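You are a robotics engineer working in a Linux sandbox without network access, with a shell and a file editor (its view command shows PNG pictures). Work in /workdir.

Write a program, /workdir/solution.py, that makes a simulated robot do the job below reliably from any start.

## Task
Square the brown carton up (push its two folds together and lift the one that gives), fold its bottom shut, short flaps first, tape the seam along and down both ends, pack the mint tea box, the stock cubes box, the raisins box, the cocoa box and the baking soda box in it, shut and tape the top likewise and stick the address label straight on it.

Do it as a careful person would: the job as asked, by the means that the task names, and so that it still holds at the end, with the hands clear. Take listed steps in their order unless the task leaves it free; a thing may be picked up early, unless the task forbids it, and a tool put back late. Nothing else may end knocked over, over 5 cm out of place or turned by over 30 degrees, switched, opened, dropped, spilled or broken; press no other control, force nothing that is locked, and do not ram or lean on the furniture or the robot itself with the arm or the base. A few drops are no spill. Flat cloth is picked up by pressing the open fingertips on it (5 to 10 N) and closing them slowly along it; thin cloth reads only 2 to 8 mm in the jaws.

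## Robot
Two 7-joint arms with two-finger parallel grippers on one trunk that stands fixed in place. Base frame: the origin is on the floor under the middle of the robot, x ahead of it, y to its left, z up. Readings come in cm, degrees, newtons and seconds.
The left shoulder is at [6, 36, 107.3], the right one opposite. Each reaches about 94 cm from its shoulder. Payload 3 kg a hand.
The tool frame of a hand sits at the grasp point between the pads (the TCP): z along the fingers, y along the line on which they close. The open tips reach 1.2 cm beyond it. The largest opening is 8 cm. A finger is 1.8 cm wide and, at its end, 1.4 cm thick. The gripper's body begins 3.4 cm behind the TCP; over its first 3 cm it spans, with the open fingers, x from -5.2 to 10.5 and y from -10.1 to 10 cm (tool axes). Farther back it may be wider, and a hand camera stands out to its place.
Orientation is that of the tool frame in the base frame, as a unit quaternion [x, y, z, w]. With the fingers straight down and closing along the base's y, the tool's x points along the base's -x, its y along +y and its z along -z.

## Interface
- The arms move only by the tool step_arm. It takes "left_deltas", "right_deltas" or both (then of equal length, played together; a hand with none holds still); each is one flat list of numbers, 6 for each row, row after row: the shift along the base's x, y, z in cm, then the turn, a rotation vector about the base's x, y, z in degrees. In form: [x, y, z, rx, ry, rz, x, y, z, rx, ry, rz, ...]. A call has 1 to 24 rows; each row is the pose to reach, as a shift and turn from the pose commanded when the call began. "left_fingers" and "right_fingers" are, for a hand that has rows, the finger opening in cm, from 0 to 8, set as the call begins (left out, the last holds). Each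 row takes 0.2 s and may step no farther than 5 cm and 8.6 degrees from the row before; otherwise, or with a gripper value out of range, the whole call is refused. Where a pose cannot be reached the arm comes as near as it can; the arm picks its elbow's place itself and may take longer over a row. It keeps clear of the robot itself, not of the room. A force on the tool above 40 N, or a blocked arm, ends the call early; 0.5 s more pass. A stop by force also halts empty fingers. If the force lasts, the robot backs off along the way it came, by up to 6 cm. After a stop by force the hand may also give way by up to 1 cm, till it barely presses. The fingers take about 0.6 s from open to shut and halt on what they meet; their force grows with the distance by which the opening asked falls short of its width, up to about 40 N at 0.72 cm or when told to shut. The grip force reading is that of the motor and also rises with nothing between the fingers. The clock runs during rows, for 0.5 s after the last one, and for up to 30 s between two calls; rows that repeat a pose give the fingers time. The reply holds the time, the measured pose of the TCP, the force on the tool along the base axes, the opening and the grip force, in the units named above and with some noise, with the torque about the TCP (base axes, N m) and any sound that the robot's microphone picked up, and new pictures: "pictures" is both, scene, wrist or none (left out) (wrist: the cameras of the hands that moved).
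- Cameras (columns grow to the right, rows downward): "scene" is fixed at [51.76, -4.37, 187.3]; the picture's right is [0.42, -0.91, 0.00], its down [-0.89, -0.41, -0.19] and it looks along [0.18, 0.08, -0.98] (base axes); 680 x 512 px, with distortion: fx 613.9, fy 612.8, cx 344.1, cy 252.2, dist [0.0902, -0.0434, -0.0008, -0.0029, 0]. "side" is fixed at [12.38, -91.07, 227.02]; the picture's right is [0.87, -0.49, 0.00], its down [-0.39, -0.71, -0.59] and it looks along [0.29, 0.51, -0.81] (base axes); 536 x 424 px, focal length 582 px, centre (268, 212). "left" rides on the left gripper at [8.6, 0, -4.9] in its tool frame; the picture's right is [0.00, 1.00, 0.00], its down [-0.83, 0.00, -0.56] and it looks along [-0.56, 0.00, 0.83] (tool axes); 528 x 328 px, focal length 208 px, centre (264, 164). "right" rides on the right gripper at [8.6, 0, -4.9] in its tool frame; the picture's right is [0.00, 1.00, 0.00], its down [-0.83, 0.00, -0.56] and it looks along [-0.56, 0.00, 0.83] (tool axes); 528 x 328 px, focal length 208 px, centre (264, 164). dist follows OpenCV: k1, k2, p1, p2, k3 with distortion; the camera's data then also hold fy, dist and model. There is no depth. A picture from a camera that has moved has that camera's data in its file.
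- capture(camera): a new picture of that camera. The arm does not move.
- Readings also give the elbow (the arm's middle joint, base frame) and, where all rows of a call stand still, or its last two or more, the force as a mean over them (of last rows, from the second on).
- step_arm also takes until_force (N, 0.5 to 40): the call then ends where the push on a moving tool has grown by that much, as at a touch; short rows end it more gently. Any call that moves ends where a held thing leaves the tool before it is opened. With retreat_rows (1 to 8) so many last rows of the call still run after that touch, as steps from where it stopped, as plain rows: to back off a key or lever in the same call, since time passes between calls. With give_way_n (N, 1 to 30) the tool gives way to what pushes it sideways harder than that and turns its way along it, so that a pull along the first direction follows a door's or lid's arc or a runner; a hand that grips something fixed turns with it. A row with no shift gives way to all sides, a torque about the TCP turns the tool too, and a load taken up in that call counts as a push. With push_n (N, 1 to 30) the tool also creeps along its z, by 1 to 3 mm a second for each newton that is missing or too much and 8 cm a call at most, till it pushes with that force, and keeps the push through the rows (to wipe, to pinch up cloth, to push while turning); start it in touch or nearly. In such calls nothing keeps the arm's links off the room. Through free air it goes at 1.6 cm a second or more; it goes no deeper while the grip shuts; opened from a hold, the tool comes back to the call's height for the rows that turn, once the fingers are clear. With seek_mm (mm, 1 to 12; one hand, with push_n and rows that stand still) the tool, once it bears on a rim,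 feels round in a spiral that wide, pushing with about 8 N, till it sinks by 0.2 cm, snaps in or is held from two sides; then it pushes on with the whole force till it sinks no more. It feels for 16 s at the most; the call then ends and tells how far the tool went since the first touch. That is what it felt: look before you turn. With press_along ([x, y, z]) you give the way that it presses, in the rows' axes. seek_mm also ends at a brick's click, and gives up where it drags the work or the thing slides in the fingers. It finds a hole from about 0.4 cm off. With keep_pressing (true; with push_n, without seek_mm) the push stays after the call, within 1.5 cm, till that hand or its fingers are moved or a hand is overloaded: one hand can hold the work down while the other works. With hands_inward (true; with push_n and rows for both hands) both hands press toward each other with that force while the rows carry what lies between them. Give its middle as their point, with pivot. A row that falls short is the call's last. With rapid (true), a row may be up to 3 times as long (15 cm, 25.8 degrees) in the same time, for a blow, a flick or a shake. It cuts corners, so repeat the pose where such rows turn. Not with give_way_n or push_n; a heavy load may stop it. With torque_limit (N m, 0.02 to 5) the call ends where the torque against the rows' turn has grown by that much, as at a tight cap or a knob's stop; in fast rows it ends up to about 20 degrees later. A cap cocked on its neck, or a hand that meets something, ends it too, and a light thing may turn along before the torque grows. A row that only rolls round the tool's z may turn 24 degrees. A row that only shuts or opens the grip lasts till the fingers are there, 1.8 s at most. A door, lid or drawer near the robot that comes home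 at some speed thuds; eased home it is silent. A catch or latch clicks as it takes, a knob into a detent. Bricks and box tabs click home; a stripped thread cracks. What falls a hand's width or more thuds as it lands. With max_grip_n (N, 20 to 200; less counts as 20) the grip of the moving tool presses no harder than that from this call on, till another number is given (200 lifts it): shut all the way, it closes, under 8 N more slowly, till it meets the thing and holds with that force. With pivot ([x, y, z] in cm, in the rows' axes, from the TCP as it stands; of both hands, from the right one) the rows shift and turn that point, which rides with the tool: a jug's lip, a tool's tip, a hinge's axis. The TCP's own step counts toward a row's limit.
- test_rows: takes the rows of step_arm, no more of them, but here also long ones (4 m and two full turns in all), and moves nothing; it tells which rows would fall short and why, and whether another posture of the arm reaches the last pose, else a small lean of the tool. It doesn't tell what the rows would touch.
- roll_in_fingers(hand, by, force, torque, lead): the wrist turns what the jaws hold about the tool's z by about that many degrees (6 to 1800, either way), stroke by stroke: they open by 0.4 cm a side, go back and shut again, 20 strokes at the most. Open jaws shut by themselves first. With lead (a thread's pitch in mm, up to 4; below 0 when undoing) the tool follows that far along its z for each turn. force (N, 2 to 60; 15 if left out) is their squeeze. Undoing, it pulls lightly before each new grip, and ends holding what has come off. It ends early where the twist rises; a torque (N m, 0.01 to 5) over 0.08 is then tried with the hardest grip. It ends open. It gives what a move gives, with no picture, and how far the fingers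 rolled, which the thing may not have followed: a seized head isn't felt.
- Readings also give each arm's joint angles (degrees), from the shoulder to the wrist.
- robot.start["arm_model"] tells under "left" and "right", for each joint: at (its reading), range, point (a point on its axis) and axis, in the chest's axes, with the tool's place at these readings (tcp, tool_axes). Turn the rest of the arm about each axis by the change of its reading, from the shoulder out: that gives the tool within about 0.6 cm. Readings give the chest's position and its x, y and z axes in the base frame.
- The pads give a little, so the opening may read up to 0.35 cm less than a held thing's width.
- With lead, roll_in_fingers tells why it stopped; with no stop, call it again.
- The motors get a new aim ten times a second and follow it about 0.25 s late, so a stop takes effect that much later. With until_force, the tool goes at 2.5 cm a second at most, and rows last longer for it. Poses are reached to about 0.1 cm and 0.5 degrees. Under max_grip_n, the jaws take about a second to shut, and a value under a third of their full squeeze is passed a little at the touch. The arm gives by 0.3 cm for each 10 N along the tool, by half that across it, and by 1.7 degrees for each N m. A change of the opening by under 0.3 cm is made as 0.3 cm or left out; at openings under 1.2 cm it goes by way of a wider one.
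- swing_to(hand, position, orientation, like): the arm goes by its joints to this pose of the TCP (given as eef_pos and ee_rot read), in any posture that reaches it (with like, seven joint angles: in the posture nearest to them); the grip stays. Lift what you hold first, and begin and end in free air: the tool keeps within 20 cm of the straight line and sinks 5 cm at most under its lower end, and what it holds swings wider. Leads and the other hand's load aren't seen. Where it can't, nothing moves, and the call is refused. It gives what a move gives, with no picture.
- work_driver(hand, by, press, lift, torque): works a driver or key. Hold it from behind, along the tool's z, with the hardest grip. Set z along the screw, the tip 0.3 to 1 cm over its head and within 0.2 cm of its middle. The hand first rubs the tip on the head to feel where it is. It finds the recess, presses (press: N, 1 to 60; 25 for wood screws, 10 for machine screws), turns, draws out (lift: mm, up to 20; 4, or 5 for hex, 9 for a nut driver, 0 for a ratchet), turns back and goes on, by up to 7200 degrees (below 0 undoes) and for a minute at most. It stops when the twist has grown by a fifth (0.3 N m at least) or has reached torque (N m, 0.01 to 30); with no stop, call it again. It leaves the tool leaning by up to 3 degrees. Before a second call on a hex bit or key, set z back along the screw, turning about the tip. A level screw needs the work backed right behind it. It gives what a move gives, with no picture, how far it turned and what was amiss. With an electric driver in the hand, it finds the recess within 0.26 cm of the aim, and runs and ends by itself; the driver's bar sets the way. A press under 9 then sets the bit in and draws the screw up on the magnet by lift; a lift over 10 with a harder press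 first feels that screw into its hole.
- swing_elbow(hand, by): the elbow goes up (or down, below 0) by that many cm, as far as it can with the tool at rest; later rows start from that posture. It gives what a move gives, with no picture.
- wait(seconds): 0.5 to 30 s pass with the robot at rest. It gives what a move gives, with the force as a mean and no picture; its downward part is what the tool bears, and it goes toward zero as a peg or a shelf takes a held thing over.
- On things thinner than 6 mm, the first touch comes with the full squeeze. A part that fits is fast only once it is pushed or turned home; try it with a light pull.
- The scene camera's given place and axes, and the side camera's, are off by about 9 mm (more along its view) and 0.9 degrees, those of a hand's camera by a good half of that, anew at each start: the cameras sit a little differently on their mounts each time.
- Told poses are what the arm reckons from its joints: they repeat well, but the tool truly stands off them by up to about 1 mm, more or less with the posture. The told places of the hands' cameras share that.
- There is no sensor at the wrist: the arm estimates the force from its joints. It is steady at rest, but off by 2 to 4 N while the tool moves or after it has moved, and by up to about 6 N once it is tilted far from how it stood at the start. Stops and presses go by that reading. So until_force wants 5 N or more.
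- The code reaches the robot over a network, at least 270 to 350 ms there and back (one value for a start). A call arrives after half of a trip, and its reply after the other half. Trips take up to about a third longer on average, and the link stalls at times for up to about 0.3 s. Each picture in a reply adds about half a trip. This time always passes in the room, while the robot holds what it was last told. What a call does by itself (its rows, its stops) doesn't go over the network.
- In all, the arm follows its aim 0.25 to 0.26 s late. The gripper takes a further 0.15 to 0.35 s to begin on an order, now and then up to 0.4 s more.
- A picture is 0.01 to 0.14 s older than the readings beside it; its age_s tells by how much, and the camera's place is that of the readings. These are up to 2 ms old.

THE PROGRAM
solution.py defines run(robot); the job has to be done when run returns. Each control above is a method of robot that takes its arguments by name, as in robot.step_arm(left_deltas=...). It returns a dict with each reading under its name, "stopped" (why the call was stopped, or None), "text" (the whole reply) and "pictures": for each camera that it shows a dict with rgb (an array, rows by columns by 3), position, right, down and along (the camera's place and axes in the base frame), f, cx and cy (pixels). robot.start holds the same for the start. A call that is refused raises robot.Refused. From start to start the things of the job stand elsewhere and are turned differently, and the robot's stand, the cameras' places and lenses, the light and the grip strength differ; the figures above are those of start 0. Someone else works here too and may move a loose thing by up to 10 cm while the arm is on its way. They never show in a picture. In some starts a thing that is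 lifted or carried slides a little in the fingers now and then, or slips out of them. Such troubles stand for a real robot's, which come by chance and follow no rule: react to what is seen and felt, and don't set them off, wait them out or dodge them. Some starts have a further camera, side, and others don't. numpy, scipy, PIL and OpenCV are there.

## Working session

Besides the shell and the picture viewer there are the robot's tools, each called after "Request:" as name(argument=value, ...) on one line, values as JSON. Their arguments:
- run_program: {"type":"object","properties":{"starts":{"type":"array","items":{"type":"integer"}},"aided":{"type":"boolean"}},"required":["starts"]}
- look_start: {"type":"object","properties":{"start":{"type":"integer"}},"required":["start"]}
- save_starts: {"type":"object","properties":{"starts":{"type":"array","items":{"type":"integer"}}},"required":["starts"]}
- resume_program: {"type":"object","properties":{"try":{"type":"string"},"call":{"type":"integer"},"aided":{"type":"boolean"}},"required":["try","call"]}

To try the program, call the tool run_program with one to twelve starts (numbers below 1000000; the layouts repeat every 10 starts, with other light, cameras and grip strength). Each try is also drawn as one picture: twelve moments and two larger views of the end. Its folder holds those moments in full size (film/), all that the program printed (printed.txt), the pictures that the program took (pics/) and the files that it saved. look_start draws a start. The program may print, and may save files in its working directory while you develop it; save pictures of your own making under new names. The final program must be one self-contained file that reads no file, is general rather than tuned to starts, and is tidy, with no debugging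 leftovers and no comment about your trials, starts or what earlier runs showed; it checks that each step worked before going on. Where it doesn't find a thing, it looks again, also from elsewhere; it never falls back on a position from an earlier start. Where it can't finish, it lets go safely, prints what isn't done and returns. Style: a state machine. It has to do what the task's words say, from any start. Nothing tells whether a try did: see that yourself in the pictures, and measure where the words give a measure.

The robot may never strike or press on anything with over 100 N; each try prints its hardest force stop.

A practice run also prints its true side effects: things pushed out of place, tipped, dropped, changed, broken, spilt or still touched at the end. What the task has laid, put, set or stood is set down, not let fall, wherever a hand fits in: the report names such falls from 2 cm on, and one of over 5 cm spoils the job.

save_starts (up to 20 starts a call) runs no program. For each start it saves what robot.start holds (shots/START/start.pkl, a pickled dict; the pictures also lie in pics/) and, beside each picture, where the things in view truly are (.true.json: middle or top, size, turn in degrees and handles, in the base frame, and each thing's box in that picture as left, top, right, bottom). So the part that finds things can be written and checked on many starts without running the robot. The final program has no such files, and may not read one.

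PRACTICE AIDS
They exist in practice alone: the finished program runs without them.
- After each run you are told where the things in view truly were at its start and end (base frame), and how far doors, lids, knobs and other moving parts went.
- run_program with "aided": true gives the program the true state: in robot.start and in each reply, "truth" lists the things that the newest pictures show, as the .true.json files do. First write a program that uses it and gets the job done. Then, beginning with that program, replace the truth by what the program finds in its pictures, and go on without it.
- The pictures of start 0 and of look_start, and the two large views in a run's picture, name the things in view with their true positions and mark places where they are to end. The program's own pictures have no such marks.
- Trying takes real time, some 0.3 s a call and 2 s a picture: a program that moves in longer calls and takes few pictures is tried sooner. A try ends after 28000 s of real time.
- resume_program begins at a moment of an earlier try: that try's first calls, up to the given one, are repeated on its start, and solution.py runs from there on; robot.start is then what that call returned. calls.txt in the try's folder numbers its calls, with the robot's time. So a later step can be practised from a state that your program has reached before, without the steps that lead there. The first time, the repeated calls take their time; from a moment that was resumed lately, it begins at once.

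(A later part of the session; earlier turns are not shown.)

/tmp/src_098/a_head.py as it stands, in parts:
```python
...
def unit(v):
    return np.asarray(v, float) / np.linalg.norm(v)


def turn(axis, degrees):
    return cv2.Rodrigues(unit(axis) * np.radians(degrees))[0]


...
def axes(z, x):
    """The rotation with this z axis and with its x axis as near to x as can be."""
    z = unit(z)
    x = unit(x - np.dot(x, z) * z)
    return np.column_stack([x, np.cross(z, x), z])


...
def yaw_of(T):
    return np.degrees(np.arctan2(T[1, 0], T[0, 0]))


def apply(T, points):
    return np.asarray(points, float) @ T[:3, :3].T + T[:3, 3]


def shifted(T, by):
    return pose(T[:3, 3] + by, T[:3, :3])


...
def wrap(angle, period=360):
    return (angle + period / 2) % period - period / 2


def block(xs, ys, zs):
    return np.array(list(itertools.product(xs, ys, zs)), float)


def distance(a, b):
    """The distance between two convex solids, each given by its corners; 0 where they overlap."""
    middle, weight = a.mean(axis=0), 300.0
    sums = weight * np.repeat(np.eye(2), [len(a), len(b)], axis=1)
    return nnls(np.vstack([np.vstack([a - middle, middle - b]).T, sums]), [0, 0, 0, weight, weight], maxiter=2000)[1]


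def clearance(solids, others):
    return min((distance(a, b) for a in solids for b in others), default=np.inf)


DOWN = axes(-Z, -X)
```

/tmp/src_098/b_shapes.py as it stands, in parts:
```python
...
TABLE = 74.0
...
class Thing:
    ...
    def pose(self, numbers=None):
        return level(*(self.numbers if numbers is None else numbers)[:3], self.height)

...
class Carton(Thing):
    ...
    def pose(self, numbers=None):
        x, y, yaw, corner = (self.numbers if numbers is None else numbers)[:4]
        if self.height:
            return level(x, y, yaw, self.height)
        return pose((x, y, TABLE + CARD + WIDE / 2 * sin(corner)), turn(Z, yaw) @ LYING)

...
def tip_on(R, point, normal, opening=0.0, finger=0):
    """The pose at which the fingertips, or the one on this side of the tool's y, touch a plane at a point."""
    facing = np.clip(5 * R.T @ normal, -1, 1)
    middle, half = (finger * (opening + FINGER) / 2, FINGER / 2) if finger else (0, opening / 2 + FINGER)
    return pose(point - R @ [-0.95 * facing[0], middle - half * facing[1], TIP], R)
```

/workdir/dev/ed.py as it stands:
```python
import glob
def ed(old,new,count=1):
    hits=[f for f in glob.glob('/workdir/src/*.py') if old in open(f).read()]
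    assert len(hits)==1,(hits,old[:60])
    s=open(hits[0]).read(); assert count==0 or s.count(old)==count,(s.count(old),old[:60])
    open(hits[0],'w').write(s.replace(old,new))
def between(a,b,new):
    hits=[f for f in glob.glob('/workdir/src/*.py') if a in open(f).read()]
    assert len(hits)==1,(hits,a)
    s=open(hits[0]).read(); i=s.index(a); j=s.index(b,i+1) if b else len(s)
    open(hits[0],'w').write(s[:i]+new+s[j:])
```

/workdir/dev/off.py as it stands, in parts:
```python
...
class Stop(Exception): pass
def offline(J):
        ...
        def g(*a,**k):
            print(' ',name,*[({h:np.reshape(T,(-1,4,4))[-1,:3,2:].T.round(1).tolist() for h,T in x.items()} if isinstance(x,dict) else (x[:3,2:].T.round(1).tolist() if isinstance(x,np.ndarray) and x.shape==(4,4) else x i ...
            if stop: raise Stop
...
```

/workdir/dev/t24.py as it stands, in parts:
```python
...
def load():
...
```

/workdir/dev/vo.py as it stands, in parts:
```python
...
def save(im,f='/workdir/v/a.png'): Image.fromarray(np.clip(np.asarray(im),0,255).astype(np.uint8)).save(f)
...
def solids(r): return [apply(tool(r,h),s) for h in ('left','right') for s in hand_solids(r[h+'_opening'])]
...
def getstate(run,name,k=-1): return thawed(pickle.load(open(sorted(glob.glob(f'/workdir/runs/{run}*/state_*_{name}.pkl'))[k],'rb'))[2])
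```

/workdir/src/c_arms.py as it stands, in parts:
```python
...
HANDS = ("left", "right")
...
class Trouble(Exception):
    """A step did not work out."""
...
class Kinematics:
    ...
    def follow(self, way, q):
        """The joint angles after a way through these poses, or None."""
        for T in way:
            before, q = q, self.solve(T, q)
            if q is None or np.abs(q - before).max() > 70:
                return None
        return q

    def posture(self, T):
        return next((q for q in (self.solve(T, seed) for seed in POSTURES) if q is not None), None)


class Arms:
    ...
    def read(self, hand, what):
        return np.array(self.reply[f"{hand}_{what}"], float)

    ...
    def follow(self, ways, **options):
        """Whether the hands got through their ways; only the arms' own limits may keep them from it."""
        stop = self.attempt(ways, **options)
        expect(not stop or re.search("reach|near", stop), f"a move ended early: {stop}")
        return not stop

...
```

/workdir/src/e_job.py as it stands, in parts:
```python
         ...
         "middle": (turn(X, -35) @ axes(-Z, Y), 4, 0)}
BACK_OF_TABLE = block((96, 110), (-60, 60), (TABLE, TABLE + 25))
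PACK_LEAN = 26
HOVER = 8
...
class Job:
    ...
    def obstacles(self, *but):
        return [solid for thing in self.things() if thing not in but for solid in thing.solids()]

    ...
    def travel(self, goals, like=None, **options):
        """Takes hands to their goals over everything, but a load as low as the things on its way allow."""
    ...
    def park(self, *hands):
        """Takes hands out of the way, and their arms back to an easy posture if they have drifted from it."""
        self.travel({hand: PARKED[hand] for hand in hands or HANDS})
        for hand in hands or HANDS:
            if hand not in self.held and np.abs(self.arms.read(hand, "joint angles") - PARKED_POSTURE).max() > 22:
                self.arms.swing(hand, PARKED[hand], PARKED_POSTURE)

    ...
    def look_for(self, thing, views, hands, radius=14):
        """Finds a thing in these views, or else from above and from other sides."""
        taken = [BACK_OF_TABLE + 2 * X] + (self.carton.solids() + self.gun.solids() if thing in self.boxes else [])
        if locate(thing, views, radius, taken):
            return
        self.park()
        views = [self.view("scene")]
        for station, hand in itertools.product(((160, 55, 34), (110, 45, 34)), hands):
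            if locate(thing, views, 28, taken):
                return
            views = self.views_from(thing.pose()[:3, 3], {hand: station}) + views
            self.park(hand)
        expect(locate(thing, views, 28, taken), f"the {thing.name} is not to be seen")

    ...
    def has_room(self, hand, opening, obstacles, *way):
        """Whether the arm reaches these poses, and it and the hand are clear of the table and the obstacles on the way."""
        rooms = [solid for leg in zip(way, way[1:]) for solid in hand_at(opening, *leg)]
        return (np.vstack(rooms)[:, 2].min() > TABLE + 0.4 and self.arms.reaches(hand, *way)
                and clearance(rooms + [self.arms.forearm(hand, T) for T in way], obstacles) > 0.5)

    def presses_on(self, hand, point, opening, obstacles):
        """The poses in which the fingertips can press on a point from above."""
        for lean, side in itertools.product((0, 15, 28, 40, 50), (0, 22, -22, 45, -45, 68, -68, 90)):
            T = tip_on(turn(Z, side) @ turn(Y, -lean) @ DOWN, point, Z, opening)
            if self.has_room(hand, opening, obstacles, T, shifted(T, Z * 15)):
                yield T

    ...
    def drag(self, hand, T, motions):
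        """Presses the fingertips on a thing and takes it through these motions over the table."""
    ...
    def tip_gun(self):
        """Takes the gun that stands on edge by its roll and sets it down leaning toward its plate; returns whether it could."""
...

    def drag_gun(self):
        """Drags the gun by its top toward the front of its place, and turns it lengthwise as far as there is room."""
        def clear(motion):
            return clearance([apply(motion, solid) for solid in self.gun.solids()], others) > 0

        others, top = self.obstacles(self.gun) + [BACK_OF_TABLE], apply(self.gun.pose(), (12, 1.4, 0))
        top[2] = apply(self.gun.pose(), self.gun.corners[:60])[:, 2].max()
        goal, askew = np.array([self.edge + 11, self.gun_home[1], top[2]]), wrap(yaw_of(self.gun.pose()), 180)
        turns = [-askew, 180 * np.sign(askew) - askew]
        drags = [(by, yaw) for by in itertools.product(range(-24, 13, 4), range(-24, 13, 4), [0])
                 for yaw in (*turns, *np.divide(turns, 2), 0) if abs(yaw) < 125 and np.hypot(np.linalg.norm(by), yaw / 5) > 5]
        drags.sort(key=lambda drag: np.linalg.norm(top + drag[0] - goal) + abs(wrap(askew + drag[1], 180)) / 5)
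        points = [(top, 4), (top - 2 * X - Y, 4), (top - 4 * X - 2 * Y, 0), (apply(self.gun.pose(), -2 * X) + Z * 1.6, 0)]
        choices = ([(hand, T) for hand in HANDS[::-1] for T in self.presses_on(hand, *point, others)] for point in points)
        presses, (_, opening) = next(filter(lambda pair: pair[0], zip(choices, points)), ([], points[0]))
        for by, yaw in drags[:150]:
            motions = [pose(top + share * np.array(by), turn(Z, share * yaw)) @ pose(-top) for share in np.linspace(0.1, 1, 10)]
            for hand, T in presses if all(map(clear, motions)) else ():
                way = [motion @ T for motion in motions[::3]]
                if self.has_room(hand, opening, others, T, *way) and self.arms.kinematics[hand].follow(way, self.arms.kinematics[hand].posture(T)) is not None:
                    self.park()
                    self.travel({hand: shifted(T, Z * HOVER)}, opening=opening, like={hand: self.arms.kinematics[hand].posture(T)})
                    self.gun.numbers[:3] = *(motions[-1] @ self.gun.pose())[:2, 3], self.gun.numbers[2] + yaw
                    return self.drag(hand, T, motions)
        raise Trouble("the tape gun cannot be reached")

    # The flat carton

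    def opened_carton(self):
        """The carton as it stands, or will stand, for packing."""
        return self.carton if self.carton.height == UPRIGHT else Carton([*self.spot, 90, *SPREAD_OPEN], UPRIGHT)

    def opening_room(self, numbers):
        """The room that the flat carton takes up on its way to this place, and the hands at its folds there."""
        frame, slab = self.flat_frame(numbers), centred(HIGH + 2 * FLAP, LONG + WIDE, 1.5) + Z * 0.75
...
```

View /workdir/v/a.png

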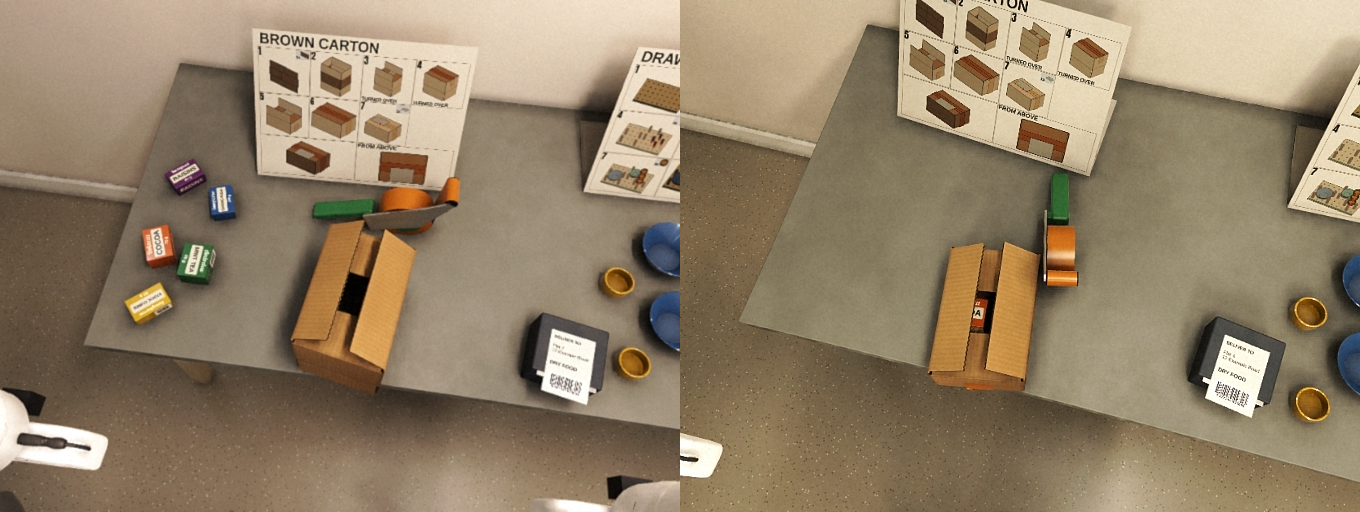

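```bash
cd /workdir; cat > dev/t46.py <<'EOF'
import json,glob,cv2,numpy as np
from PIL import Image
for s in range(10):
    f=sorted(glob.glob(f'/workdir/runs/098_start4{s}/pics/000_scene.png'))[0]
    c=json.load(open(f[:-4]+'.json')); im=np.array(Image.open(f).convert('RGB')).astype(float)
    if s==0: print(c.keys())
    K=np.array([[c['f'],0,c['cx']],[0,c.get('fy',c['f']),c['cy']],[0,0,1]]); A=np.array([c['right'],c['down'],c['along']]); P=np.array(c['position'])
    # rectified view of the table plane
    xs=np.arange(140,40,-0.25); ys=np.arange(60,-70,-0.25)
    W=np.stack([*np.meshgrid(xs,ys,indexing='ij'),np.full((len(xs),len(ys)),74.)],-1)
    q=(W-P)@A.T
    uv,_=cv2.projectPoints(q.reshape(-1,3),np.zeros(3),np.zeros(3),K,np.array(c.get('dist',[0]*5),float))
    uv=uv.reshape(len(xs),len(ys),2).astype(np.float32)
    o=cv2.remap(im.astype(np.uint8),uv[...,0],uv[...,1],cv2.INTER_LINEAR)
    for x in (90,100,110): cv2.line(o,(0,int((140-x)*4)),(520,int((140-x)*4)),(255,0,0),1)
    cv2.putText(o,f'{s} cam {P.round().tolist()}',(5,390),0,0.6,(255,255,0),2)
    if s==0: out=np.zeros((800,2600,3),np.uint8)
    out[(s//5)*400:(s//5)*400+400,(s%5)*520:(s%5)*520+520]=o
Image.fromarray(out).resize((1950,600)).save('/workdir/v/a.png')
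EOF
python3 dev/t46.py
```

```text
dict_keys(['position', 'right', 'down', 'along', 'f', 'cx', 'cy', 'fy', 'dist', 'model', 'age_s'])
```

View /workdir/v/a.png

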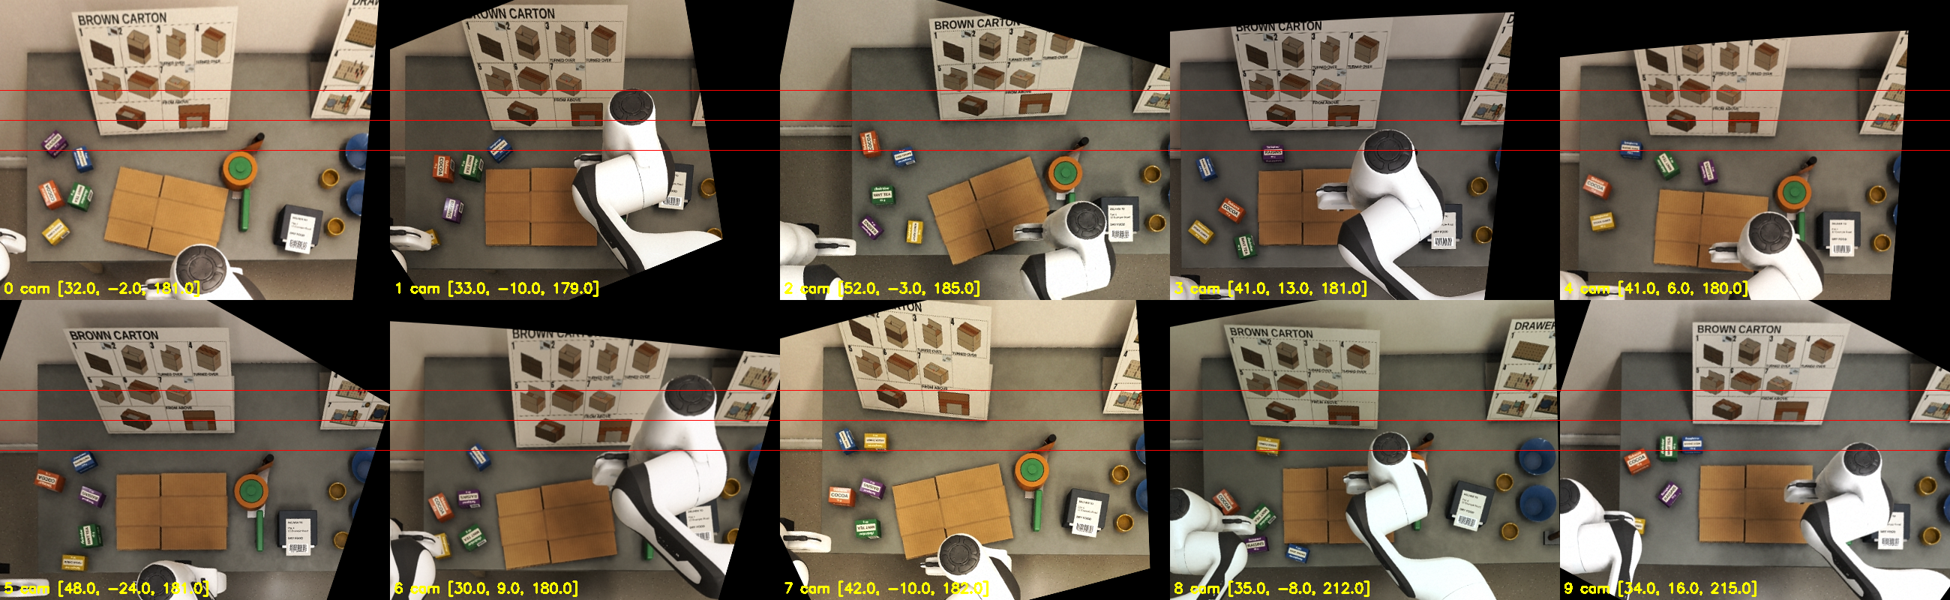

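```bash
cd /workdir; cat src/d_vision.py; sed -n 1,100p src/a_head.py; cat dev/off.py
```

```text
# ------------------------------------------------------------------------------------------------------------ vision

LENS_SPREADS = {"scene": [0.6, 0.6, 1.2, 0.8, 0.8, 0.8, 0.003], "left": [0.03, 0.4, 0.8, 0.6, 0.6, 0.6, 0.001]}
LENS_SPREADS["right"] = LENS_SPREADS["left"]
LIKELY, SURE = 0.4, 0.65


def balanced(rgb):
    """The picture with its colour cast taken out."""
    pixels = rgb[::4, ::4].reshape(-1, 3).astype(np.float32)
    pixels = pixels[(pixels.min(axis=1) > 35) & (pixels.max(axis=1) < 235)]
    casts, grey = np.log(pixels / pixels[:, 1:2]), np.zeros(3)
    for window in (0.3, 0.2, 0.15, 0.1):
        near = casts[np.abs(casts - grey).max(axis=1) < window]
        grey = np.median(near, axis=0) if len(near) > 50 else grey
    return rgb / np.exp(grey - grey.mean()).astype(np.float32)


def sample(image, pixels):
    at = np.asarray(pixels, np.float32).reshape(-1, pixels.shape[-2], 2) - 0.5
    values = cv2.remap(image, at[..., 0], at[..., 1], cv2.INTER_LINEAR, borderMode=cv2.BORDER_REPLICATE)
    return values.reshape(*pixels.shape[:-1], *image.shape[2:])


class View:
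    """A picture and its camera. lens is that camera's error (shift, turn, zoom), shared by all its views."""

    def __init__(self, picture, lens, masked):
        self.rgb = balanced(np.asarray(picture["rgb"]))
        self.lens, self.masked = lens, masked
        self.told = pose(picture["position"], axes(picture["along"], np.array(picture["right"])))
        self.focal = np.array([picture["f"], picture.get("fy", picture["f"])], float)
        self.centre = np.array([picture["cx"], picture["cy"]], float)
        self.dist = np.array(picture.get("dist", np.zeros(5)), float)
        self.size = np.array(self.rgb.shape[1::-1])
        red, green, blue = np.moveaxis(self.rgb, 2, 0)
        self.light = self.rgb.mean(axis=2)
        self.chroma = (red - (green + blue) / 2 + 0.866j * (green - blue)) / (self.light + 20)
        self.tints = {}

    def local(self, points, lens=None):
        lens = self.lens if lens is None else lens
        return ((points - self.told[:3, 3]) @ self.told[:3, :3] - lens[:3]) @ cv2.Rodrigues(np.radians(lens[3:6]))[0]

    def project(self, points, lens=None):
        p = self.local(np.asarray(points, float), lens)
        x, y = np.moveaxis(p[..., :2] / np.maximum(p[..., 2:], 0.5), -1, 0)
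        k1, k2, p1, p2, k3 = self.dist
        r2 = np.minimum(x * x + y * y, 1.0)
        radial = 1 + r2 * (k1 + r2 * (k2 + r2 * k3))
        bent = [x * radial + 2 * p1 * x * y + p2 * (r2 + 2 * x * x), y * radial + 2 * p2 * x * y + p1 * (r2 + 2 * y * y)]
        return np.stack(bent, axis=-1) * self.focal * (1 + (self.lens if lens is None else lens)[6]) + self.centre

    def paint(self, solids):
        mask = np.zeros(self.rgb.shape[:2], np.float32)
        for corners in solids:
            if self.local(corners)[:, 2].max() > 4:
                hull = cv2.convexHull(np.clip(self.project(corners) - 0.5, -4000, 4000).astype(np.float32))
                cv2.fillConvexPoly(mask, np.round(hull * 16).astype(np.int32), 1.0, shift=4)
        return mask

    def open_pixels(self):
        """1 where the robot does not stand in the way."""
        mask = 1 - cv2.dilate(self.paint(self.masked), np.ones((13, 13)))
        mask[:3], mask[-3:], mask[:, :3], mask[:, -3:] = 0, 0, 0, 0
        return mask

    def tint(self, name):
        """How much each pixel looks like the named thing, from 0 to about 0.6."""
        if name not in self.tints:
            if name == "white":
                score = np.moveaxis(self.rgb, 2, 0).min(axis=0) / 300
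            else:
                turned = self.chroma * np.exp(-1j * np.radians(HUES[name]))
                score = np.clip((turned.real - 1.5 * np.abs(turned.imag)) * GAINS.get(name, 1), 0, 0.6)
            if name in BOXES:
                score = cv2.morphologyEx(score, cv2.MORPH_CLOSE, cv2.getStructuringElement(cv2.MORPH_ELLIPSE, (23, 23)))
            self.tints[name] = score.astype(np.float32)
        return self.tints[name]

    def outline(self, shape, spacing=5.0):
        """Points on the shape's visible outline: two corners and a share between them, the normal and the part."""
        found, first = [np.zeros((0, 6))], 0
        for index, (corners, _) in enumerate(shape):
            if self.local(corners)[:, 2].min() > 0.5:
                at = self.project(corners)
                hull = cv2.convexHull(at.astype(np.float32), returnPoints=False)[:, 0]
                for a, b in zip(hull, np.roll(hull, -1)):
                    edge = at[b] - at[a]
                    count = min(int(np.hypot(*edge) / spacing + 0.6), 80)
                    if count:
                        row = np.array([first + a, first + b, 0, *unit([edge[1], -edge[0]]), index])
                        found.append(row + np.outer((np.arange(count) + 0.5) / count, np.eye(6)[2]))
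            first += len(corners)
        found = np.vstack(found)
        if not len(found):
            return found
        at = self.project(along_edges(np.vstack(solids_of(shape)), found))
        covered = sample(self.paint(solids_of(shape)), at[:, None] + found[:, None, 3:5] * [[1.5], [3.0]])
        return found[(covered.max(axis=1) < 0.5) & (sample(self.open_pixels(), at) > 0.5)]

    def edges(self, shape, reach):
        """The outline's points, where the picture has its edge within reach pixels of each, and whether it has one."""
        points = self.outline(shape)
        if not len(points):
            return points, np.zeros((0, 2)), np.zeros(0, bool)
        at, normal = self.project(along_edges(np.vstack(solids_of(shape)), points)), points[:, 3:5]
        steps = np.arange(-reach - 2, reach + 2.1, 0.5)
        lines = at[:, None] + steps[:, None] * normal[:, None]
        tints = np.array([tint for _, tint in shape])[points[:, 5].astype(int)]
        profile = np.zeros(lines.shape[:2])
        for name in set(tints):
            rows = tints == name
            beside = normal[rows, None, ::-1] * [1.3, -1.3]
            profile[rows] = sum(sample(self.tint(name), lines[rows] + k * beside) for k in (-1, 0, 1)) / 3
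        sums = np.cumsum(np.pad(profile, ((0, 0), (1, 0))), axis=1)
        inside, outside = (sums[:, 4:-5] - sums[:, :-9]) / 4, (sums[:, 9:] - sums[:, 5:-4]) / 4
        drop = inside - outside
        best = np.argmax(drop * np.exp(-0.5 * (steps[4:-4] / reach) ** 2), axis=1)
        near = np.clip(best[:, None] + np.arange(-3, 4), 0, drop.shape[1] - 1)
        weights = np.take_along_axis(drop, near, axis=1)
        weights = np.maximum(weights - 0.6 * weights.max(axis=1, keepdims=True), 1e-9)
        offset = (steps[4:-4][near] * weights).sum(axis=1) / weights.sum(axis=1)
        rows = np.arange(len(points))
        clear = (drop[rows, best] > 0.1) & (outside[rows, best] < 0.7 * inside[rows, best])
        return points, at + offset[:, None] * normal, clear

    def shows(self, shape):
        """Whether each part of the shape has its tint inside of its outline and any change of colour across it."""
        points = self.outline(shape)
        at, parts = self.project(along_edges(np.vstack(solids_of(shape)), points)), points[:, 5].astype(int)
        for part in set(parts):
            inside, outside = (at[parts == part] + by * points[parts == part, 3:5] for by in (-3, 3))
            change = np.linalg.norm(np.log((sample(self.rgb, inside) + 10) / (sample(self.rgb, outside) + 10)), axis=1)
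            if np.mean((change > 0.18) & (sample(self.tint(shape[part][1]), inside) > 0.12)) < 0.6:
                return False
        return len(points) > 0


def along_edges(corners, points):
    a, b = corners[points[:, 0].astype(int)], corners[points[:, 1].astype(int)]
    return a + points[:, 2:3] * (b - a)


def fit(shape, guess, spread, views, lenses=None, reaches=(14, 14, 9, 9, 6, 4, 3, 3)):
    """Moves shape(numbers) onto its edges in the views, and with it the given lenses.

    Returns the numbers and the share of the visible outline that lies on an edge.
    """
    count, spread = len(guess), np.concatenate([spread] + [LENS_SPREADS[camera] for camera in lenses or {}])
    lenses = list((lenses or {}).values())
    expected = np.concatenate([guess, *lenses]).astype(float)
    state = expected.copy()
    slots = [next((count + 7 * k for k, lens in enumerate(lenses) if lens is view.lens), None) for view in views]

    def misses(numbers, seen):
        corners = np.vstack(solids_of(shape(numbers[:count])))
        return np.concatenate([
            ((view.project(along_edges(corners, points[clear]), slot and numbers[slot:slot + 7]) - edge[clear])
             * points[clear, 3:5]).sum(axis=1) for view, slot, (points, edge, clear) in zip(views, slots, seen)])

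    for reach in reaches:
        seen = [view.edges(shape(state[:count]), reach) for view in views]
        miss = misses(state, seen)
        if len(miss) < 12:
            return np.array(guess, float), 0.0
        slopes = np.column_stack([(misses(state + 1e-3 * step, seen) - miss) / 1e-3 for step in np.diag(spread)])
        step = np.zeros(len(state))
        for scale in np.linspace(reach / 2, reach / 5, 4):
            weights = 0.3 / (1 + ((miss + slopes @ step) / scale) ** 2) ** 2
            step = -np.linalg.solve(slopes.T @ (slopes * weights[:, None]) + np.eye(len(state)),
                                    slopes.T @ (weights * miss) + (state - expected) / spread)
        state += step * spread
        for k, lens in enumerate(lenses):
            lens[:] = state[count + 7 * k:count + 7 * k + 7]
    middle = np.vstack(solids_of(shape(state[:count]))).mean(axis=0)
    allowed = np.repeat([max(1.5, 0.25 * view.focal[0] / np.linalg.norm(view.local(middle))) for view in views],
                        [clear.sum() for _, _, clear in seen])
    return state[:count], np.sum(np.abs(miss + slopes @ step) < allowed) / sum(len(points) for points, _, _ in seen)


def search(view, shape, guess, radius, turns, keep=5):
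    """The likeliest places for shape(x, y, yaw, ...) within radius of the guess, turned from it by one of turns."""
    cell, around = 0.5, np.array(guess[:2])
    corners = np.vstack(solids_of(shape(guess)))
    height = corners[:, 2].mean()
    eye = apply(view.told, view.lens[:3])
    half, shifts = int((np.abs(corners[:, :2] - around).max() * 1.5 + 3) / cell), int(radius / cell)
    ticks = np.arange(-half - shifts, half + shifts + 1) * cell
    grid = np.stack(np.broadcast_arrays(around[0] + ticks, around[1] + ticks[:, None], height), axis=-1)
    pixels = view.project(grid)
    seen = sample(view.open_pixels(), pixels) * (view.local(grid)[..., 2] > 1)
    maps = {tint: ((sample(view.tint(tint), pixels) - 0.15) * seen).astype(np.float32) for _, tint in shape(guess)}
    scores = []
    for by in turns:
        masks = {tint: np.zeros((2 * half + 1,) * 2, np.float32) for tint in maps}
        for part, tint in shape([*around, guess[2] + by, *guess[3:]]):
            cast = eye + (part - eye) * (eye[2] - height) / np.maximum(eye[2] - part[:, 2:], 3)
            cv2.fillConvexPoly(masks[tint], cv2.convexHull(np.round((cast[:, :2] - around) / cell + half).astype(np.int32)), 1)
        whole = np.max(list(masks.values()), axis=0)
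        rings = {tint: cv2.dilate(mask, np.ones((7, 7))) * (1 - whole) for tint, mask in masks.items()}
        scores.append(sum(cv2.matchTemplate(maps[tint], masks[tint] / max(masks[tint].sum(), 1) - rings[tint] / max(rings[tint].sum(), 1),
                                            cv2.TM_CCORR) for tint in maps) / len(maps))
    scores, places = np.array(scores), []
    for _ in range(keep):
        k, row, column = np.unravel_index(np.argmax(scores), scores.shape)
        if scores[k, row, column] > 0.08:
            places.append((np.array([*(around + (np.array([column, row]) - shifts) * cell), guess[2] + turns[k], *guess[3:]]),
                           scores[k, row, column]))
        scores[:, max(row - 8, 0):row + 9, max(column - 8, 0):column + 9] = 0
    return places


def centre_on_fingers(views):
    """Sets a hand camera's sideways error by the middle between its open fingers' black pads."""
    view, pads = views[0], apply(np.linalg.inv(CAMERA), [0.5, 0, 0.3])
    column, row = view.project(apply(view.told, pads))
    light = np.max([cv2.GaussianBlur(other.light, (0, 0), 1) for other in views], axis=0)
    light = cv2.morphologyEx(light, cv2.MORPH_CLOSE, np.ones((11, 11)))
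    darkest, middle = light[int(row) - 25:int(row) + 25].min(axis=0), int(column)
    limit = (darkest.min() + np.median(darkest[middle - 50:middle + 50])) / 2
    inner = [middle + 0.5 + side * (50 + np.argmax(darkest[middle + 50 * side::side] < limit)) for side in (-1, 1)]
    if 5.5 < (inner[1] - inner[0]) * pads[2] / view.focal[0] < 9:
        view.lens[0] += (column - np.mean(inner)) * view.local(apply(view.told, pads))[2] / view.focal[0]


def locate(thing, views, radius, taken):
    """Finds the thing where it was thought to be or else within radius of there, but not in the room that is taken."""
    numbers, support = fit(thing.shape, thing.numbers, thing.spread, views)
    guesses = thing.guesses()
    for view in views:
        if support > SURE and len(guesses) == 1:
            break
        places = [found for guess in guesses for found in search(view, thing.shape, guess, radius, thing.turns)]
        for place, _ in sorted(places, key=lambda found: -found[1])[:12]:
            if clearance([np.array([[*place[:2], TABLE + 0.5]])], taken) > 0.1:
                found = fit(thing.shape, place, thing.spread, views)
                numbers, support = max((numbers, support), found, key=lambda fitted: fitted[1])
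    if support > LIKELY:
        thing.numbers = numbers
    return support > LIKELY


def bare_places(carton, views):
    """How many places along the seam and down the ends are seen without tape, which is redder than the card beside it."""
    places = [((x, 0, TOP), Z) for x in range(-10, 11, 2)]
    places += [((end * END, 0, TOP - depth), end * X) for end in (-1, 1) for depth in (1.5, 3.7)]
    bare = 0
    for point, normal in places:
        across, contrasts = apply(carton.pose(), point + np.outer((-1, 0, 1, -5, -4, 4, 5), Y)), []
        for view in views:
            pixels = view.project(across)
            if unit(view.told[:3, 3] - across[1]) @ carton.pose()[:3, :3] @ normal > 0.3 and sample(view.open_pixels(), pixels).min() > 0.5:
                red, _, blue = np.log(sample(view.rgb, pixels) + 8).T
                contrasts.append(np.median((red - blue)[:3]) - np.median((red - blue)[3:]))
        bare += max(contrasts, default=1) < 0.18
    return bare


def whiteness(label, view):
    """How white the place is where the label lay."""
    return np.median(sample(view.tint("white"), view.project(apply(label.pose(), block(range(0, 5), range(-3, 4), [0])))))


def front_edge(view, things):
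    """The x of the table's front edge: the line across which the colour changes most."""
    xs = np.arange(42, 64, 0.25)
    pixels = view.project(np.stack(np.broadcast_arrays(xs, np.arange(-50, 40.0)[:, None], TABLE), axis=-1))
    bare = view.open_pixels() * (1 - cv2.dilate(view.paint([solid for thing in things for solid in thing.solids()]), np.ones((7, 7))))
    colours, seen = np.log(sample(view.rgb, pixels) + 10), sample(bare, pixels) > 0.5
    changes, usable = colours[:, 4:] - colours[:, :-4], seen[:, 4:] & seen[:, :-4]
    strength = [np.median(np.linalg.norm(cv2.blur(changes[usable[:, k], k], (1, 5)), axis=1)) if usable[:, k].sum() > 10 else 0
                for k in range(len(xs) - 4)]
    return xs[2 + int(np.argmax(strength))]

"""Makes up a carton, packs it, tapes it and labels it with a two-armed robot.

Lengths are in cm, angles in degrees and forces in N; poses are 4 x 4 matrices in the base frame.
The file holds, in this order: geometry, the shapes of the things, the arms, vision, and the job as a state machine.
"""
import collections
import dataclasses
import itertools
import re

import cv2
import numpy as np
from scipy.optimize import nnls
from scipy.spatial.transform import Rotation

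# ---------------------------------------------------------------------------------------------------------- geometry

X, Y, Z = np.eye(3)


def unit(v):
    return np.asarray(v, float) / np.linalg.norm(v)


def turn(axis, degrees):
    return cv2.Rodrigues(unit(axis) * np.radians(degrees))[0]


def rotvec(R):
    return np.degrees(Rotation.from_matrix(R).as_rotvec())


def axes(z, x):
    """The rotation with this z axis and with its x axis as near to x as can be."""
    z = unit(z)
    x = unit(x - np.dot(x, z) * z)
    return np.column_stack([x, np.cross(z, x), z])


def pose(p=(0, 0, 0), R=np.eye(3)):
    T = np.eye(4)
    T[:3, :3], T[:3, 3] = R, p
    return T


def level(x, y, yaw, z):
    return pose((x, y, z), turn(Z, yaw))


def yaw_of(T):
    return np.degrees(np.arctan2(T[1, 0], T[0, 0]))


def apply(T, points):
    return np.asarray(points, float) @ T[:3, :3].T + T[:3, 3]


def shifted(T, by):
    return pose(T[:3, 3] + by, T[:3, :3])


def gap(A, B):
    """The distance and the angle between two poses."""
    return np.linalg.norm(B[:3, 3] - A[:3, 3]), np.linalg.norm(rotvec(B[:3, :3] @ A[:3, :3].T))


def blend(A, B, share):
    swing = cv2.Rodrigues(np.radians(share * rotvec(B[:3, :3] @ A[:3, :3].T)))[0]
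    return pose(A[:3, 3] + share * (B[:3, 3] - A[:3, 3]), swing @ A[:3, :3])


def sin(degrees):
    return np.sin(np.radians(degrees))


def cos(degrees):
    return np.cos(np.radians(degrees))


def wrap(angle, period=360):
    return (angle + period / 2) % period - period / 2


def block(xs, ys, zs):
    return np.array(list(itertools.product(xs, ys, zs)), float)


def distance(a, b):
    """The distance between two convex solids, each given by its corners; 0 where they overlap."""
    middle, weight = a.mean(axis=0), 300.0
    sums = weight * np.repeat(np.eye(2), [len(a), len(b)], axis=1)
    return nnls(np.vstack([np.vstack([a - middle, middle - b]).T, sums]), [0, 0, 0, weight, weight], maxiter=2000)[1]


def clearance(solids, others):
    return min((distance(a, b) for a in solids for b in others), default=np.inf)


DOWN = axes(-Z, -X)

# offline job from a saved state: job=offline(run,name,k)
exec(open('/workdir/dev/vo.py').read())
class Stop(Exception): pass
def offline(J):
    class R: start=pickle.load(open('/workdir/shots/0/start.pkl','rb'))
    f=Job(R); J.arms=f.arms; J.held={}
    def say(name,stop=False):
        def g(*a,**k):
            print(' ',name,*[({h:np.reshape(T,(-1,4,4))[-1,:3,2:].T.round(1).tolist() for h,T in x.items()} if isinstance(x,dict) else (x[:3,2:].T.round(1).tolist() if isinstance(x,np.ndarray) and x.shape==(4,4) else x if isinstance(x,str) else '')) for x in a])
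            if stop: raise Stop
        return g
    J.park=lambda *a:None; J.travel=say('travel'); J.drag=say('drag'); J.grip_gun=say('grip'); J.set_down=say('set_down')
    J.arms.move=say('move'); J.let_go=J.arms.shift=lambda *a,**k:None
    return J
```

```bash
cd /workdir; python3 - <<'EOF'
import sys; sys.path.insert(0,'/workdir/dev')
from ed import *
ed('''BACK_OF_TABLE = block((96, 110), (-60, 60), (TABLE, TABLE + 25))''',
'''BACK_EDGE = 95
BACK_OF_TABLE = np.vstack([block((BACK_EDGE + 0.7 * up, 125), (-60, 60), (TABLE + up,)) for up in (0, 25)])''')
ed('''taken = [BACK_OF_TABLE + 2 * X] +''','''taken = [BACK_OF_TABLE + 3 * X] +''')
ed('''        for lean, side in itertools.product((0, 15, 28, 40, 50), (0, 22, -22, 45, -45, 68, -68, 90)):
            T = tip_on(turn(Z, side) @ turn(Y, -lean) @ DOWN, point, Z, opening)
''','''        for lean, camera, side in itertools.product((0, 15, 28, 40, 55), (-X, X), (0, 22, -22, 45, -45, 68, -68, 90)):
            T = tip_on(turn(Z, side) @ turn(Y, -lean) @ axes(-Z, camera), point, Z, opening)
''')
between('''    def drag_gun(self):''','''    # The flat carton''','''    def drags(self, top):
        """Ways to take the gun by this point toward the front of its place and turn it lengthwise, the best first."""
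        def clear(motion):
            moved = [apply(motion, solid) for solid in slim]
            return clearance(moved, others) > 0.01 and np.vstack(moved)[:, 0].max() < farthest

        others, slim = self.obstacles(self.gun), [0.8 * solid + 0.2 * solid.mean(axis=0) for solid in self.gun.solids()]
        farthest = max(np.vstack(slim)[:, 0].max() + 0.5, BACK_EDGE)
        goal, askew = np.array([self.edge + 11, self.gun_home[1], top[2]]), wrap(yaw_of(self.gun.pose()), 180)
        yaws = [share * yaw for share in (1, 0.5) for yaw in (-askew, 180 * np.sign(askew) - askew) if abs(share * yaw) < 125] + [0]
        drags = [(by, yaw) for by in block(range(-24, 13, 4), range(-24, 13, 4), [0]) for yaw in yaws if np.hypot(*by[:2]) + abs(yaw) / 5 > 5]
        drags.sort(key=lambda drag: np.linalg.norm(top + drag[0] - goal) + abs(wrap(askew + drag[1], 180)) / 5)
        for by, yaw in drags[:300]:
            motions = [pose(top + share * by, turn(Z, share * yaw)) @ pose(-top) for share in np.linspace(0.1, 1, 10)]
            if all(map(clear, motions)):
                yield motions

    def drag_gun(self):
        """Drags the gun by the top of its roll, or else by its handle, to where the hand has more room at it."""
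        others, roll = self.obstacles(self.gun) + [BACK_OF_TABLE], self.gun.solids()[0]
        top = np.r_[apply(self.gun.pose(), (12, 1.4, 0))[:2], roll[:, 2].max()]
        nearer = [point for point in top - np.outer((1.5, 4), unit(2 * X + Y)) if distance(point[None], roll) < 1]
        for point, opening in [(top, 4), *((point, 0) for point in [*nearer, apply(self.gun.pose(), -2 * X) + Z * 1.6])]:
            presses = [(hand, T) for hand in HANDS[::-1] for T in itertools.islice(self.presses_on(hand, point, opening, others), 12)]
            for motions in self.drags(top) if presses else ():
                for hand, T in presses:
                    arm, way = self.arms.kinematics[hand], [motion @ T for motion in motions[::3]]
                    if arm.follow(way, arm.posture(T)) is not None and self.has_room(hand, opening, others, T, *way):
                        self.park()
                        self.travel({hand: shifted(T, Z * HOVER)}, opening=opening, like={hand: arm.posture(T)})
                        dragged = motions[-1] @ self.gun.pose()
                        self.gun.numbers[:3] = *dragged[:2, 3], yaw_of(dragged)
                        return self.drag(hand, T, motions)
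        raise Trouble("the tape gun cannot be reached")

''')
EOF
cat > dev/t47.py <<'EOF'
exec(open('/workdir/dev/off.py').read())
import time
for run,k in (('098_start40',1),('098_start47',2)):
    J=offline(getstate(run,'recover',k)); g=J.gun; print(run,g.numbers,J.carton.numbers,'home',J.gun_home,'edge',J.edge)
    for _ in range(3):
        t=time.time()
        try:
            if J.tip_gun(): print('tipped',g.numbers,time.time()-t); break
            J.drag_gun(); print('dragged',g.numbers,time.time()-t)
        except Trouble as e: print(e,time.time()-t); break
EOF
dev/build.py quiet; cat dev/vo.py; python3 dev/t47.py
```

```text
import pickle,glob,json,sys,time
from PIL import Image
for f in sorted(glob.glob('/workdir/src/[a-e]_*.py')): exec(compile(open(f).read(),f,'exec'))
np.set_printoptions(precision=2, suppress=True, linewidth=200)
def save(im,f='/workdir/v/a.png'): Image.fromarray(np.clip(np.asarray(im),0,255).astype(np.uint8)).save(f)
def tool(r,h): return pose(r[h+'_eef_pos'],Rotation.from_quat(r[h+'_ee_rot']).as_matrix())
def solids(r): return [apply(tool(r,h),s) for h in ('left','right') for s in hand_solids(r[h+'_opening'])]
def views_of(run,lens,pat='*'):
    out=[]
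    for f in sorted(glob.glob(f'/workdir/runs/{run}/snap_{pat}.pkl')):
        s=pickle.load(open(f,'rb')); cam=list(s['pictures'])[0]
        if cam=='side': continue
        v=View(s['pictures'][cam],lens[cam],solids(s['reading'])); v.cam=cam; v.truth={t['name']:t for t in s.get('truth',[])}; out.append(v)
    return out
def draw(v,shape,k=1.5,reach=4,crop=False):
    im=cv2.resize(np.clip(v.rgb*(0.6+0.4*v.open_pixels()[...,None]),0,255).astype(np.uint8),None,fx=k,fy=k,interpolation=cv2.INTER_CUBIC)
    pts,edge,clear=v.edges(shape,reach)
    at=v.project(along_edges(np.vstack([c for c,_ in shape]),pts))
    for a,e,c in zip(at,edge,clear):
        d=np.linalg.norm(a-e)
        cv2.circle(im,tuple(int(x*16) for x in a*k-0.5),20,(0,255,0) if c and d<1.5 else (255,0,0),-1,cv2.LINE_AA,4)
        if c and d>0.7: cv2.line(im,tuple(int(x*16) for x in a*k-0.5),tuple(int(x*16) for x in (a+(e-a)*4)*k-0.5),(0,255,255),1,cv2.LINE_AA,4)
    if crop and len(at):
        lo=np.maximum(at.min(0)*k-25,0).astype(int); hi=(at.max(0)*k+25).astype(int); im=im[lo[1]:hi[1],lo[0]:hi[0]]
    return im
def sheet(ims,cols=3,f='/workdir/v/a.png'):
    h=max(i.shape[0] for i in ims); w=max(i.shape[1] for i in ims)
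    M=np.zeros((-(-len(ims)//cols)*h,cols*w,3),np.uint8)
    for k,i in enumerate(ims): M[k//cols*h:k//cols*h+i.shape[0],k%cols*w:k%cols*w+i.shape[1]]=i
    save(M,f)
def newlens(): return {c:np.zeros(7) for c in ('scene','left','right')}
def thawed(o):
    if isinstance(o, tuple) and len(o) == 3 and isinstance(o[0], str) and o[0] == "obj":
        t = object.__new__(globals()[o[1]]); t.__dict__.update({k: thawed(v) for k, v in o[2].items()}); return t
    if isinstance(o, list): return [thawed(v) for v in o]
    if isinstance(o, dict): return {k: thawed(v) for k, v in o.items()}
    return o
def getview(run,n):
    d=pickle.load(open(glob.glob(f'/workdir/runs/{run}*/view_{n:03d}.pkl')[0],'rb'))
    v=View(d['picture'],d['lens'],d['solids']); v.truth=d['truth']; v.job=thawed(d['job']); v.cam=d['camera']; return v
def getstate(run,name,k=-1): return thawed(pickle.load(open(sorted(glob.glob(f'/workdir/runs/{run}*/state_*_{name}.pkl'))[k],'rb'))[2])
098_start40 [ 89.79   4.21 270.86 -20.44 270.67  -0.05] [ 66.47  -1.23  -8.85  88.    53.46 100.39  51.4   89.77] home [ 70.96 -23.41  -3.66] edge 56.25
  travel {'right': [[0.3, 0.8, -0.6], [89.8, -8.0, 94.4]]}
  drag right [[0.3, 0.8, -0.6], [89.8, -8.0, 86.4]] 
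dragged [  90.21  -23.15 -134.57  -20.44  270.67   -0.05] 6.9027440547943115
  travel {'right': [[0.0, 0.0, -1.0], [82.0, -31.5, 94.1]]}
  drag right [[0.0, 0.0, -1.0], [82.0, -31.5, 86.1]] 
dragged [ 77.72 -23.51 180.   -20.44 270.67  -0.05] 1.8996093273162842
  travel {'right': [[-0.3, -0.0, -1.0], [67.7, -23.4, 90.8]]}
  grip [[-0.1, 1.0, 0.0], [13.4, -1.2, 0.0]]  
  set_down right [[-0.1, 0.6, -0.8], [78.3, -27.1, 82.6]]
tipped [ 65.1  -27.24   0.   -20.44 270.67  -0.05] 0.03835606575012207
098_start47 [ 93.19  -3.25 192.39 -20.58 269.34  -0.06] [66.01  3.55  6.89 93.3  54.54 94.96 53.45 79.97] home [ 69.26 -24.36  -1.23] edge 56.25
  travel {'right': [[0.3, 0.0, -1.0], [82.3, -5.7, 94.3]]}
  drag right [[0.3, 0.0, -1.0], [82.3, -5.7, 86.3]] 
dragged [  77.46  -25.77 -180.    -20.58  269.34   -0.06] 2.0285236835479736
  travel {'right': [[-0.3, 0.0, -1.0], [67.4, -25.9, 90.8]]}
  grip [[-0.1, 1.0, 0.0], [13.4, -1.2, 0.0]]  
  set_down right [[0.2, 0.6, -0.8], [81.7, -27.4, 82.6]]
tipped [ 69.2  -23.03 -20.   -20.58 269.34  -0.06] 0.1268479824066162
```

```bash
cd /workdir; ls runs/098_start40/state_*| tail -12; dev/build.py quiet resume=098_start40:108 stop=start_tape
```

```text
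runs/098_start40/state_114_recover.pkl
runs/098_start40/state_119_find_gun.pkl
runs/098_start40/state_125_recover.pkl
runs/098_start40/state_131_find_gun.pkl
runs/098_start40/state_137_recover.pkl
runs/098_start40/state_142_find_gun.pkl
runs/098_start40/state_148_recover.pkl
runs/098_start40/state_154_find_gun.pkl
runs/098_start40/state_160_recover.pkl
runs/098_start40/state_165_find_gun.pkl
runs/098_start40/state_171_recover.pkl
runs/098_start40/state_177_find_gun.pkl
/workdir/runs/098_start40/state_108_find_gun.pkl
```

Request:
resume_program(try="runs/098_start40", call=108, aided=true)

```text
start 40: the program ran to its end; ended at 593 s after 89 calls; force stops 0; side effects: lp gun is still touched; picture: runs/100_start40/film.png
truly, at the start (base frame, cm): brown carton middle [72.5, 9.3, 74.2], turned -103.0 degrees; mint tea box middle [76.3, 29.6, 76.0], turned 160.0 degrees; brown carton inside top [68.2, 10.3, 81.8], turned -103.0 degrees; stock cubes box middle [65.1, 37.7, 75.3], turned 131.0 degrees; raisins box middle [93.8, 38.0, 75.6], turned -46.0 degrees; cocoa box middle [76.9, 38.8, 76.0], turned 24.0 degrees; baking soda box middle [88.9, 29.0, 75.5], turned 17.0 degrees; address label middle [62.3, -39.7, 81.5], turned -101.0 degrees; brown carton back bottom flap middle [60.5, -3.4, 75.1], turned to 0.0 degrees (shut 90.0, open 0.0); brown carton right bottom flap middle [60.1, -6.9, 74.4], turned to -0.0 degrees (shut 90.0, open 0.0); brown carton left bottom flap middle [65.0, 14.6, 74.8], turned to 0.0 degrees (shut 90.0, open 0.0); brown carton front bottom flap middle [63.8, 11.2, 74.2], turned to 0.0 degrees (shut 90.0, open 0.0); brown carton back wall middle [69.1, -5.4, 75.1], turned to 178.0 degrees (shut 90.0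, open 0.0); brown carton right wall middle [68.4, -8.8, 74.4], turned to 2.0 degrees (shut 90.0, open 0.0)
truly, at the end (base frame, cm): brown carton middle [67.8, 6.1, 86.6], turned 172.0 degrees; mint tea box middle [74.3, 30.7, 76.0], turned -179.0 degrees; brown carton inside top [66.7, -1.5, 91.1], turned 172.0 degrees; stock cubes box middle [65.1, 37.7, 75.3], turned 131.0 degrees; raisins box middle [93.8, 38.0, 75.6], turned -46.0 degrees; cocoa box middle [76.9, 38.8, 76.0], turned 24.0 degrees; baking soda box middle [88.9, 29.0, 75.5], turned 17.0 degrees; address label middle [62.3, -39.7, 81.5], turned -101.0 degrees; green tape gun middle [80.9, -21.0, 79.4], turned -3.0 degrees; brown carton back top flap middle [65.0, -8.9, 77.8], turned to 1.3 degrees (shut 90.0, open 0.0); brown carton left top flap middle [77.5, -3.1, 78.2], turned to 0.0 degrees (shut 90.0, open 0.0); brown carton back wall middle [64.9, -9.0, 86.6], turned to 92.6 degrees (shut 90.0, open 0.0); brown carton left wall middle [77.5, -3.1, 86.6], turned to 87.4 degrees (shut 90.0, open 0.0); label feeder middle [64.9, -40.1, 77.7], turned -101.0 degrees; brown carton left bottom flap middle [73.7, -2.4, 91.2], turned to 92.0 degrees (shut 90.0, open 0.0); brown carton back bottom flap middle [65.4, -6.1, 94.1], turned to 50.6 degrees (shut 90.0, open 0.0)
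truly, parts that move: brown carton back bottom flap turns from 90 (shut) to 0 (open) degrees: 0 at the start, -2.3 to 87.9 on the way, 50.6 at the end; brown carton right bottom flap turns from 90 (shut) to 0 (open) degrees: -0 at the start, -0 to 156.1 on the way, 94.4 at the end; brown carton left bottom flap turns from 90 (shut) to 0 (open) degrees: 0 at the start, 0 to 152.3 on the way, 92 at the end; brown carton front bottom flap turns from 90 (shut) to 0 (open) degrees: 0 at the start, -1.5 to 87.8 on the way, 50.5 at the end; brown carton back wall turns from 90 (shut) to 0 (open) degrees: 178 at the start, 45 to 178 on the way, 92.6 at the end; brown carton right wall turns from 90 (shut) to 0 (open) degrees: 2 at the start, 2 to 135 on the way, 87.4 at the end; brown carton right top flap turns from 90 (shut) to 0 (open) degrees: -0 at the start, -0 to -0 on the way, -0 at the end; brown carton back top flap turns from 90 (shut) to 0 (open) degrees: 0 at the start, 0 to 1.3 on the way, 1.3 at the end
halted
```

```bash
cd /workdir; dev/build.py quiet; cp -r src /tmp/src_101
```

```text
(no output)
```

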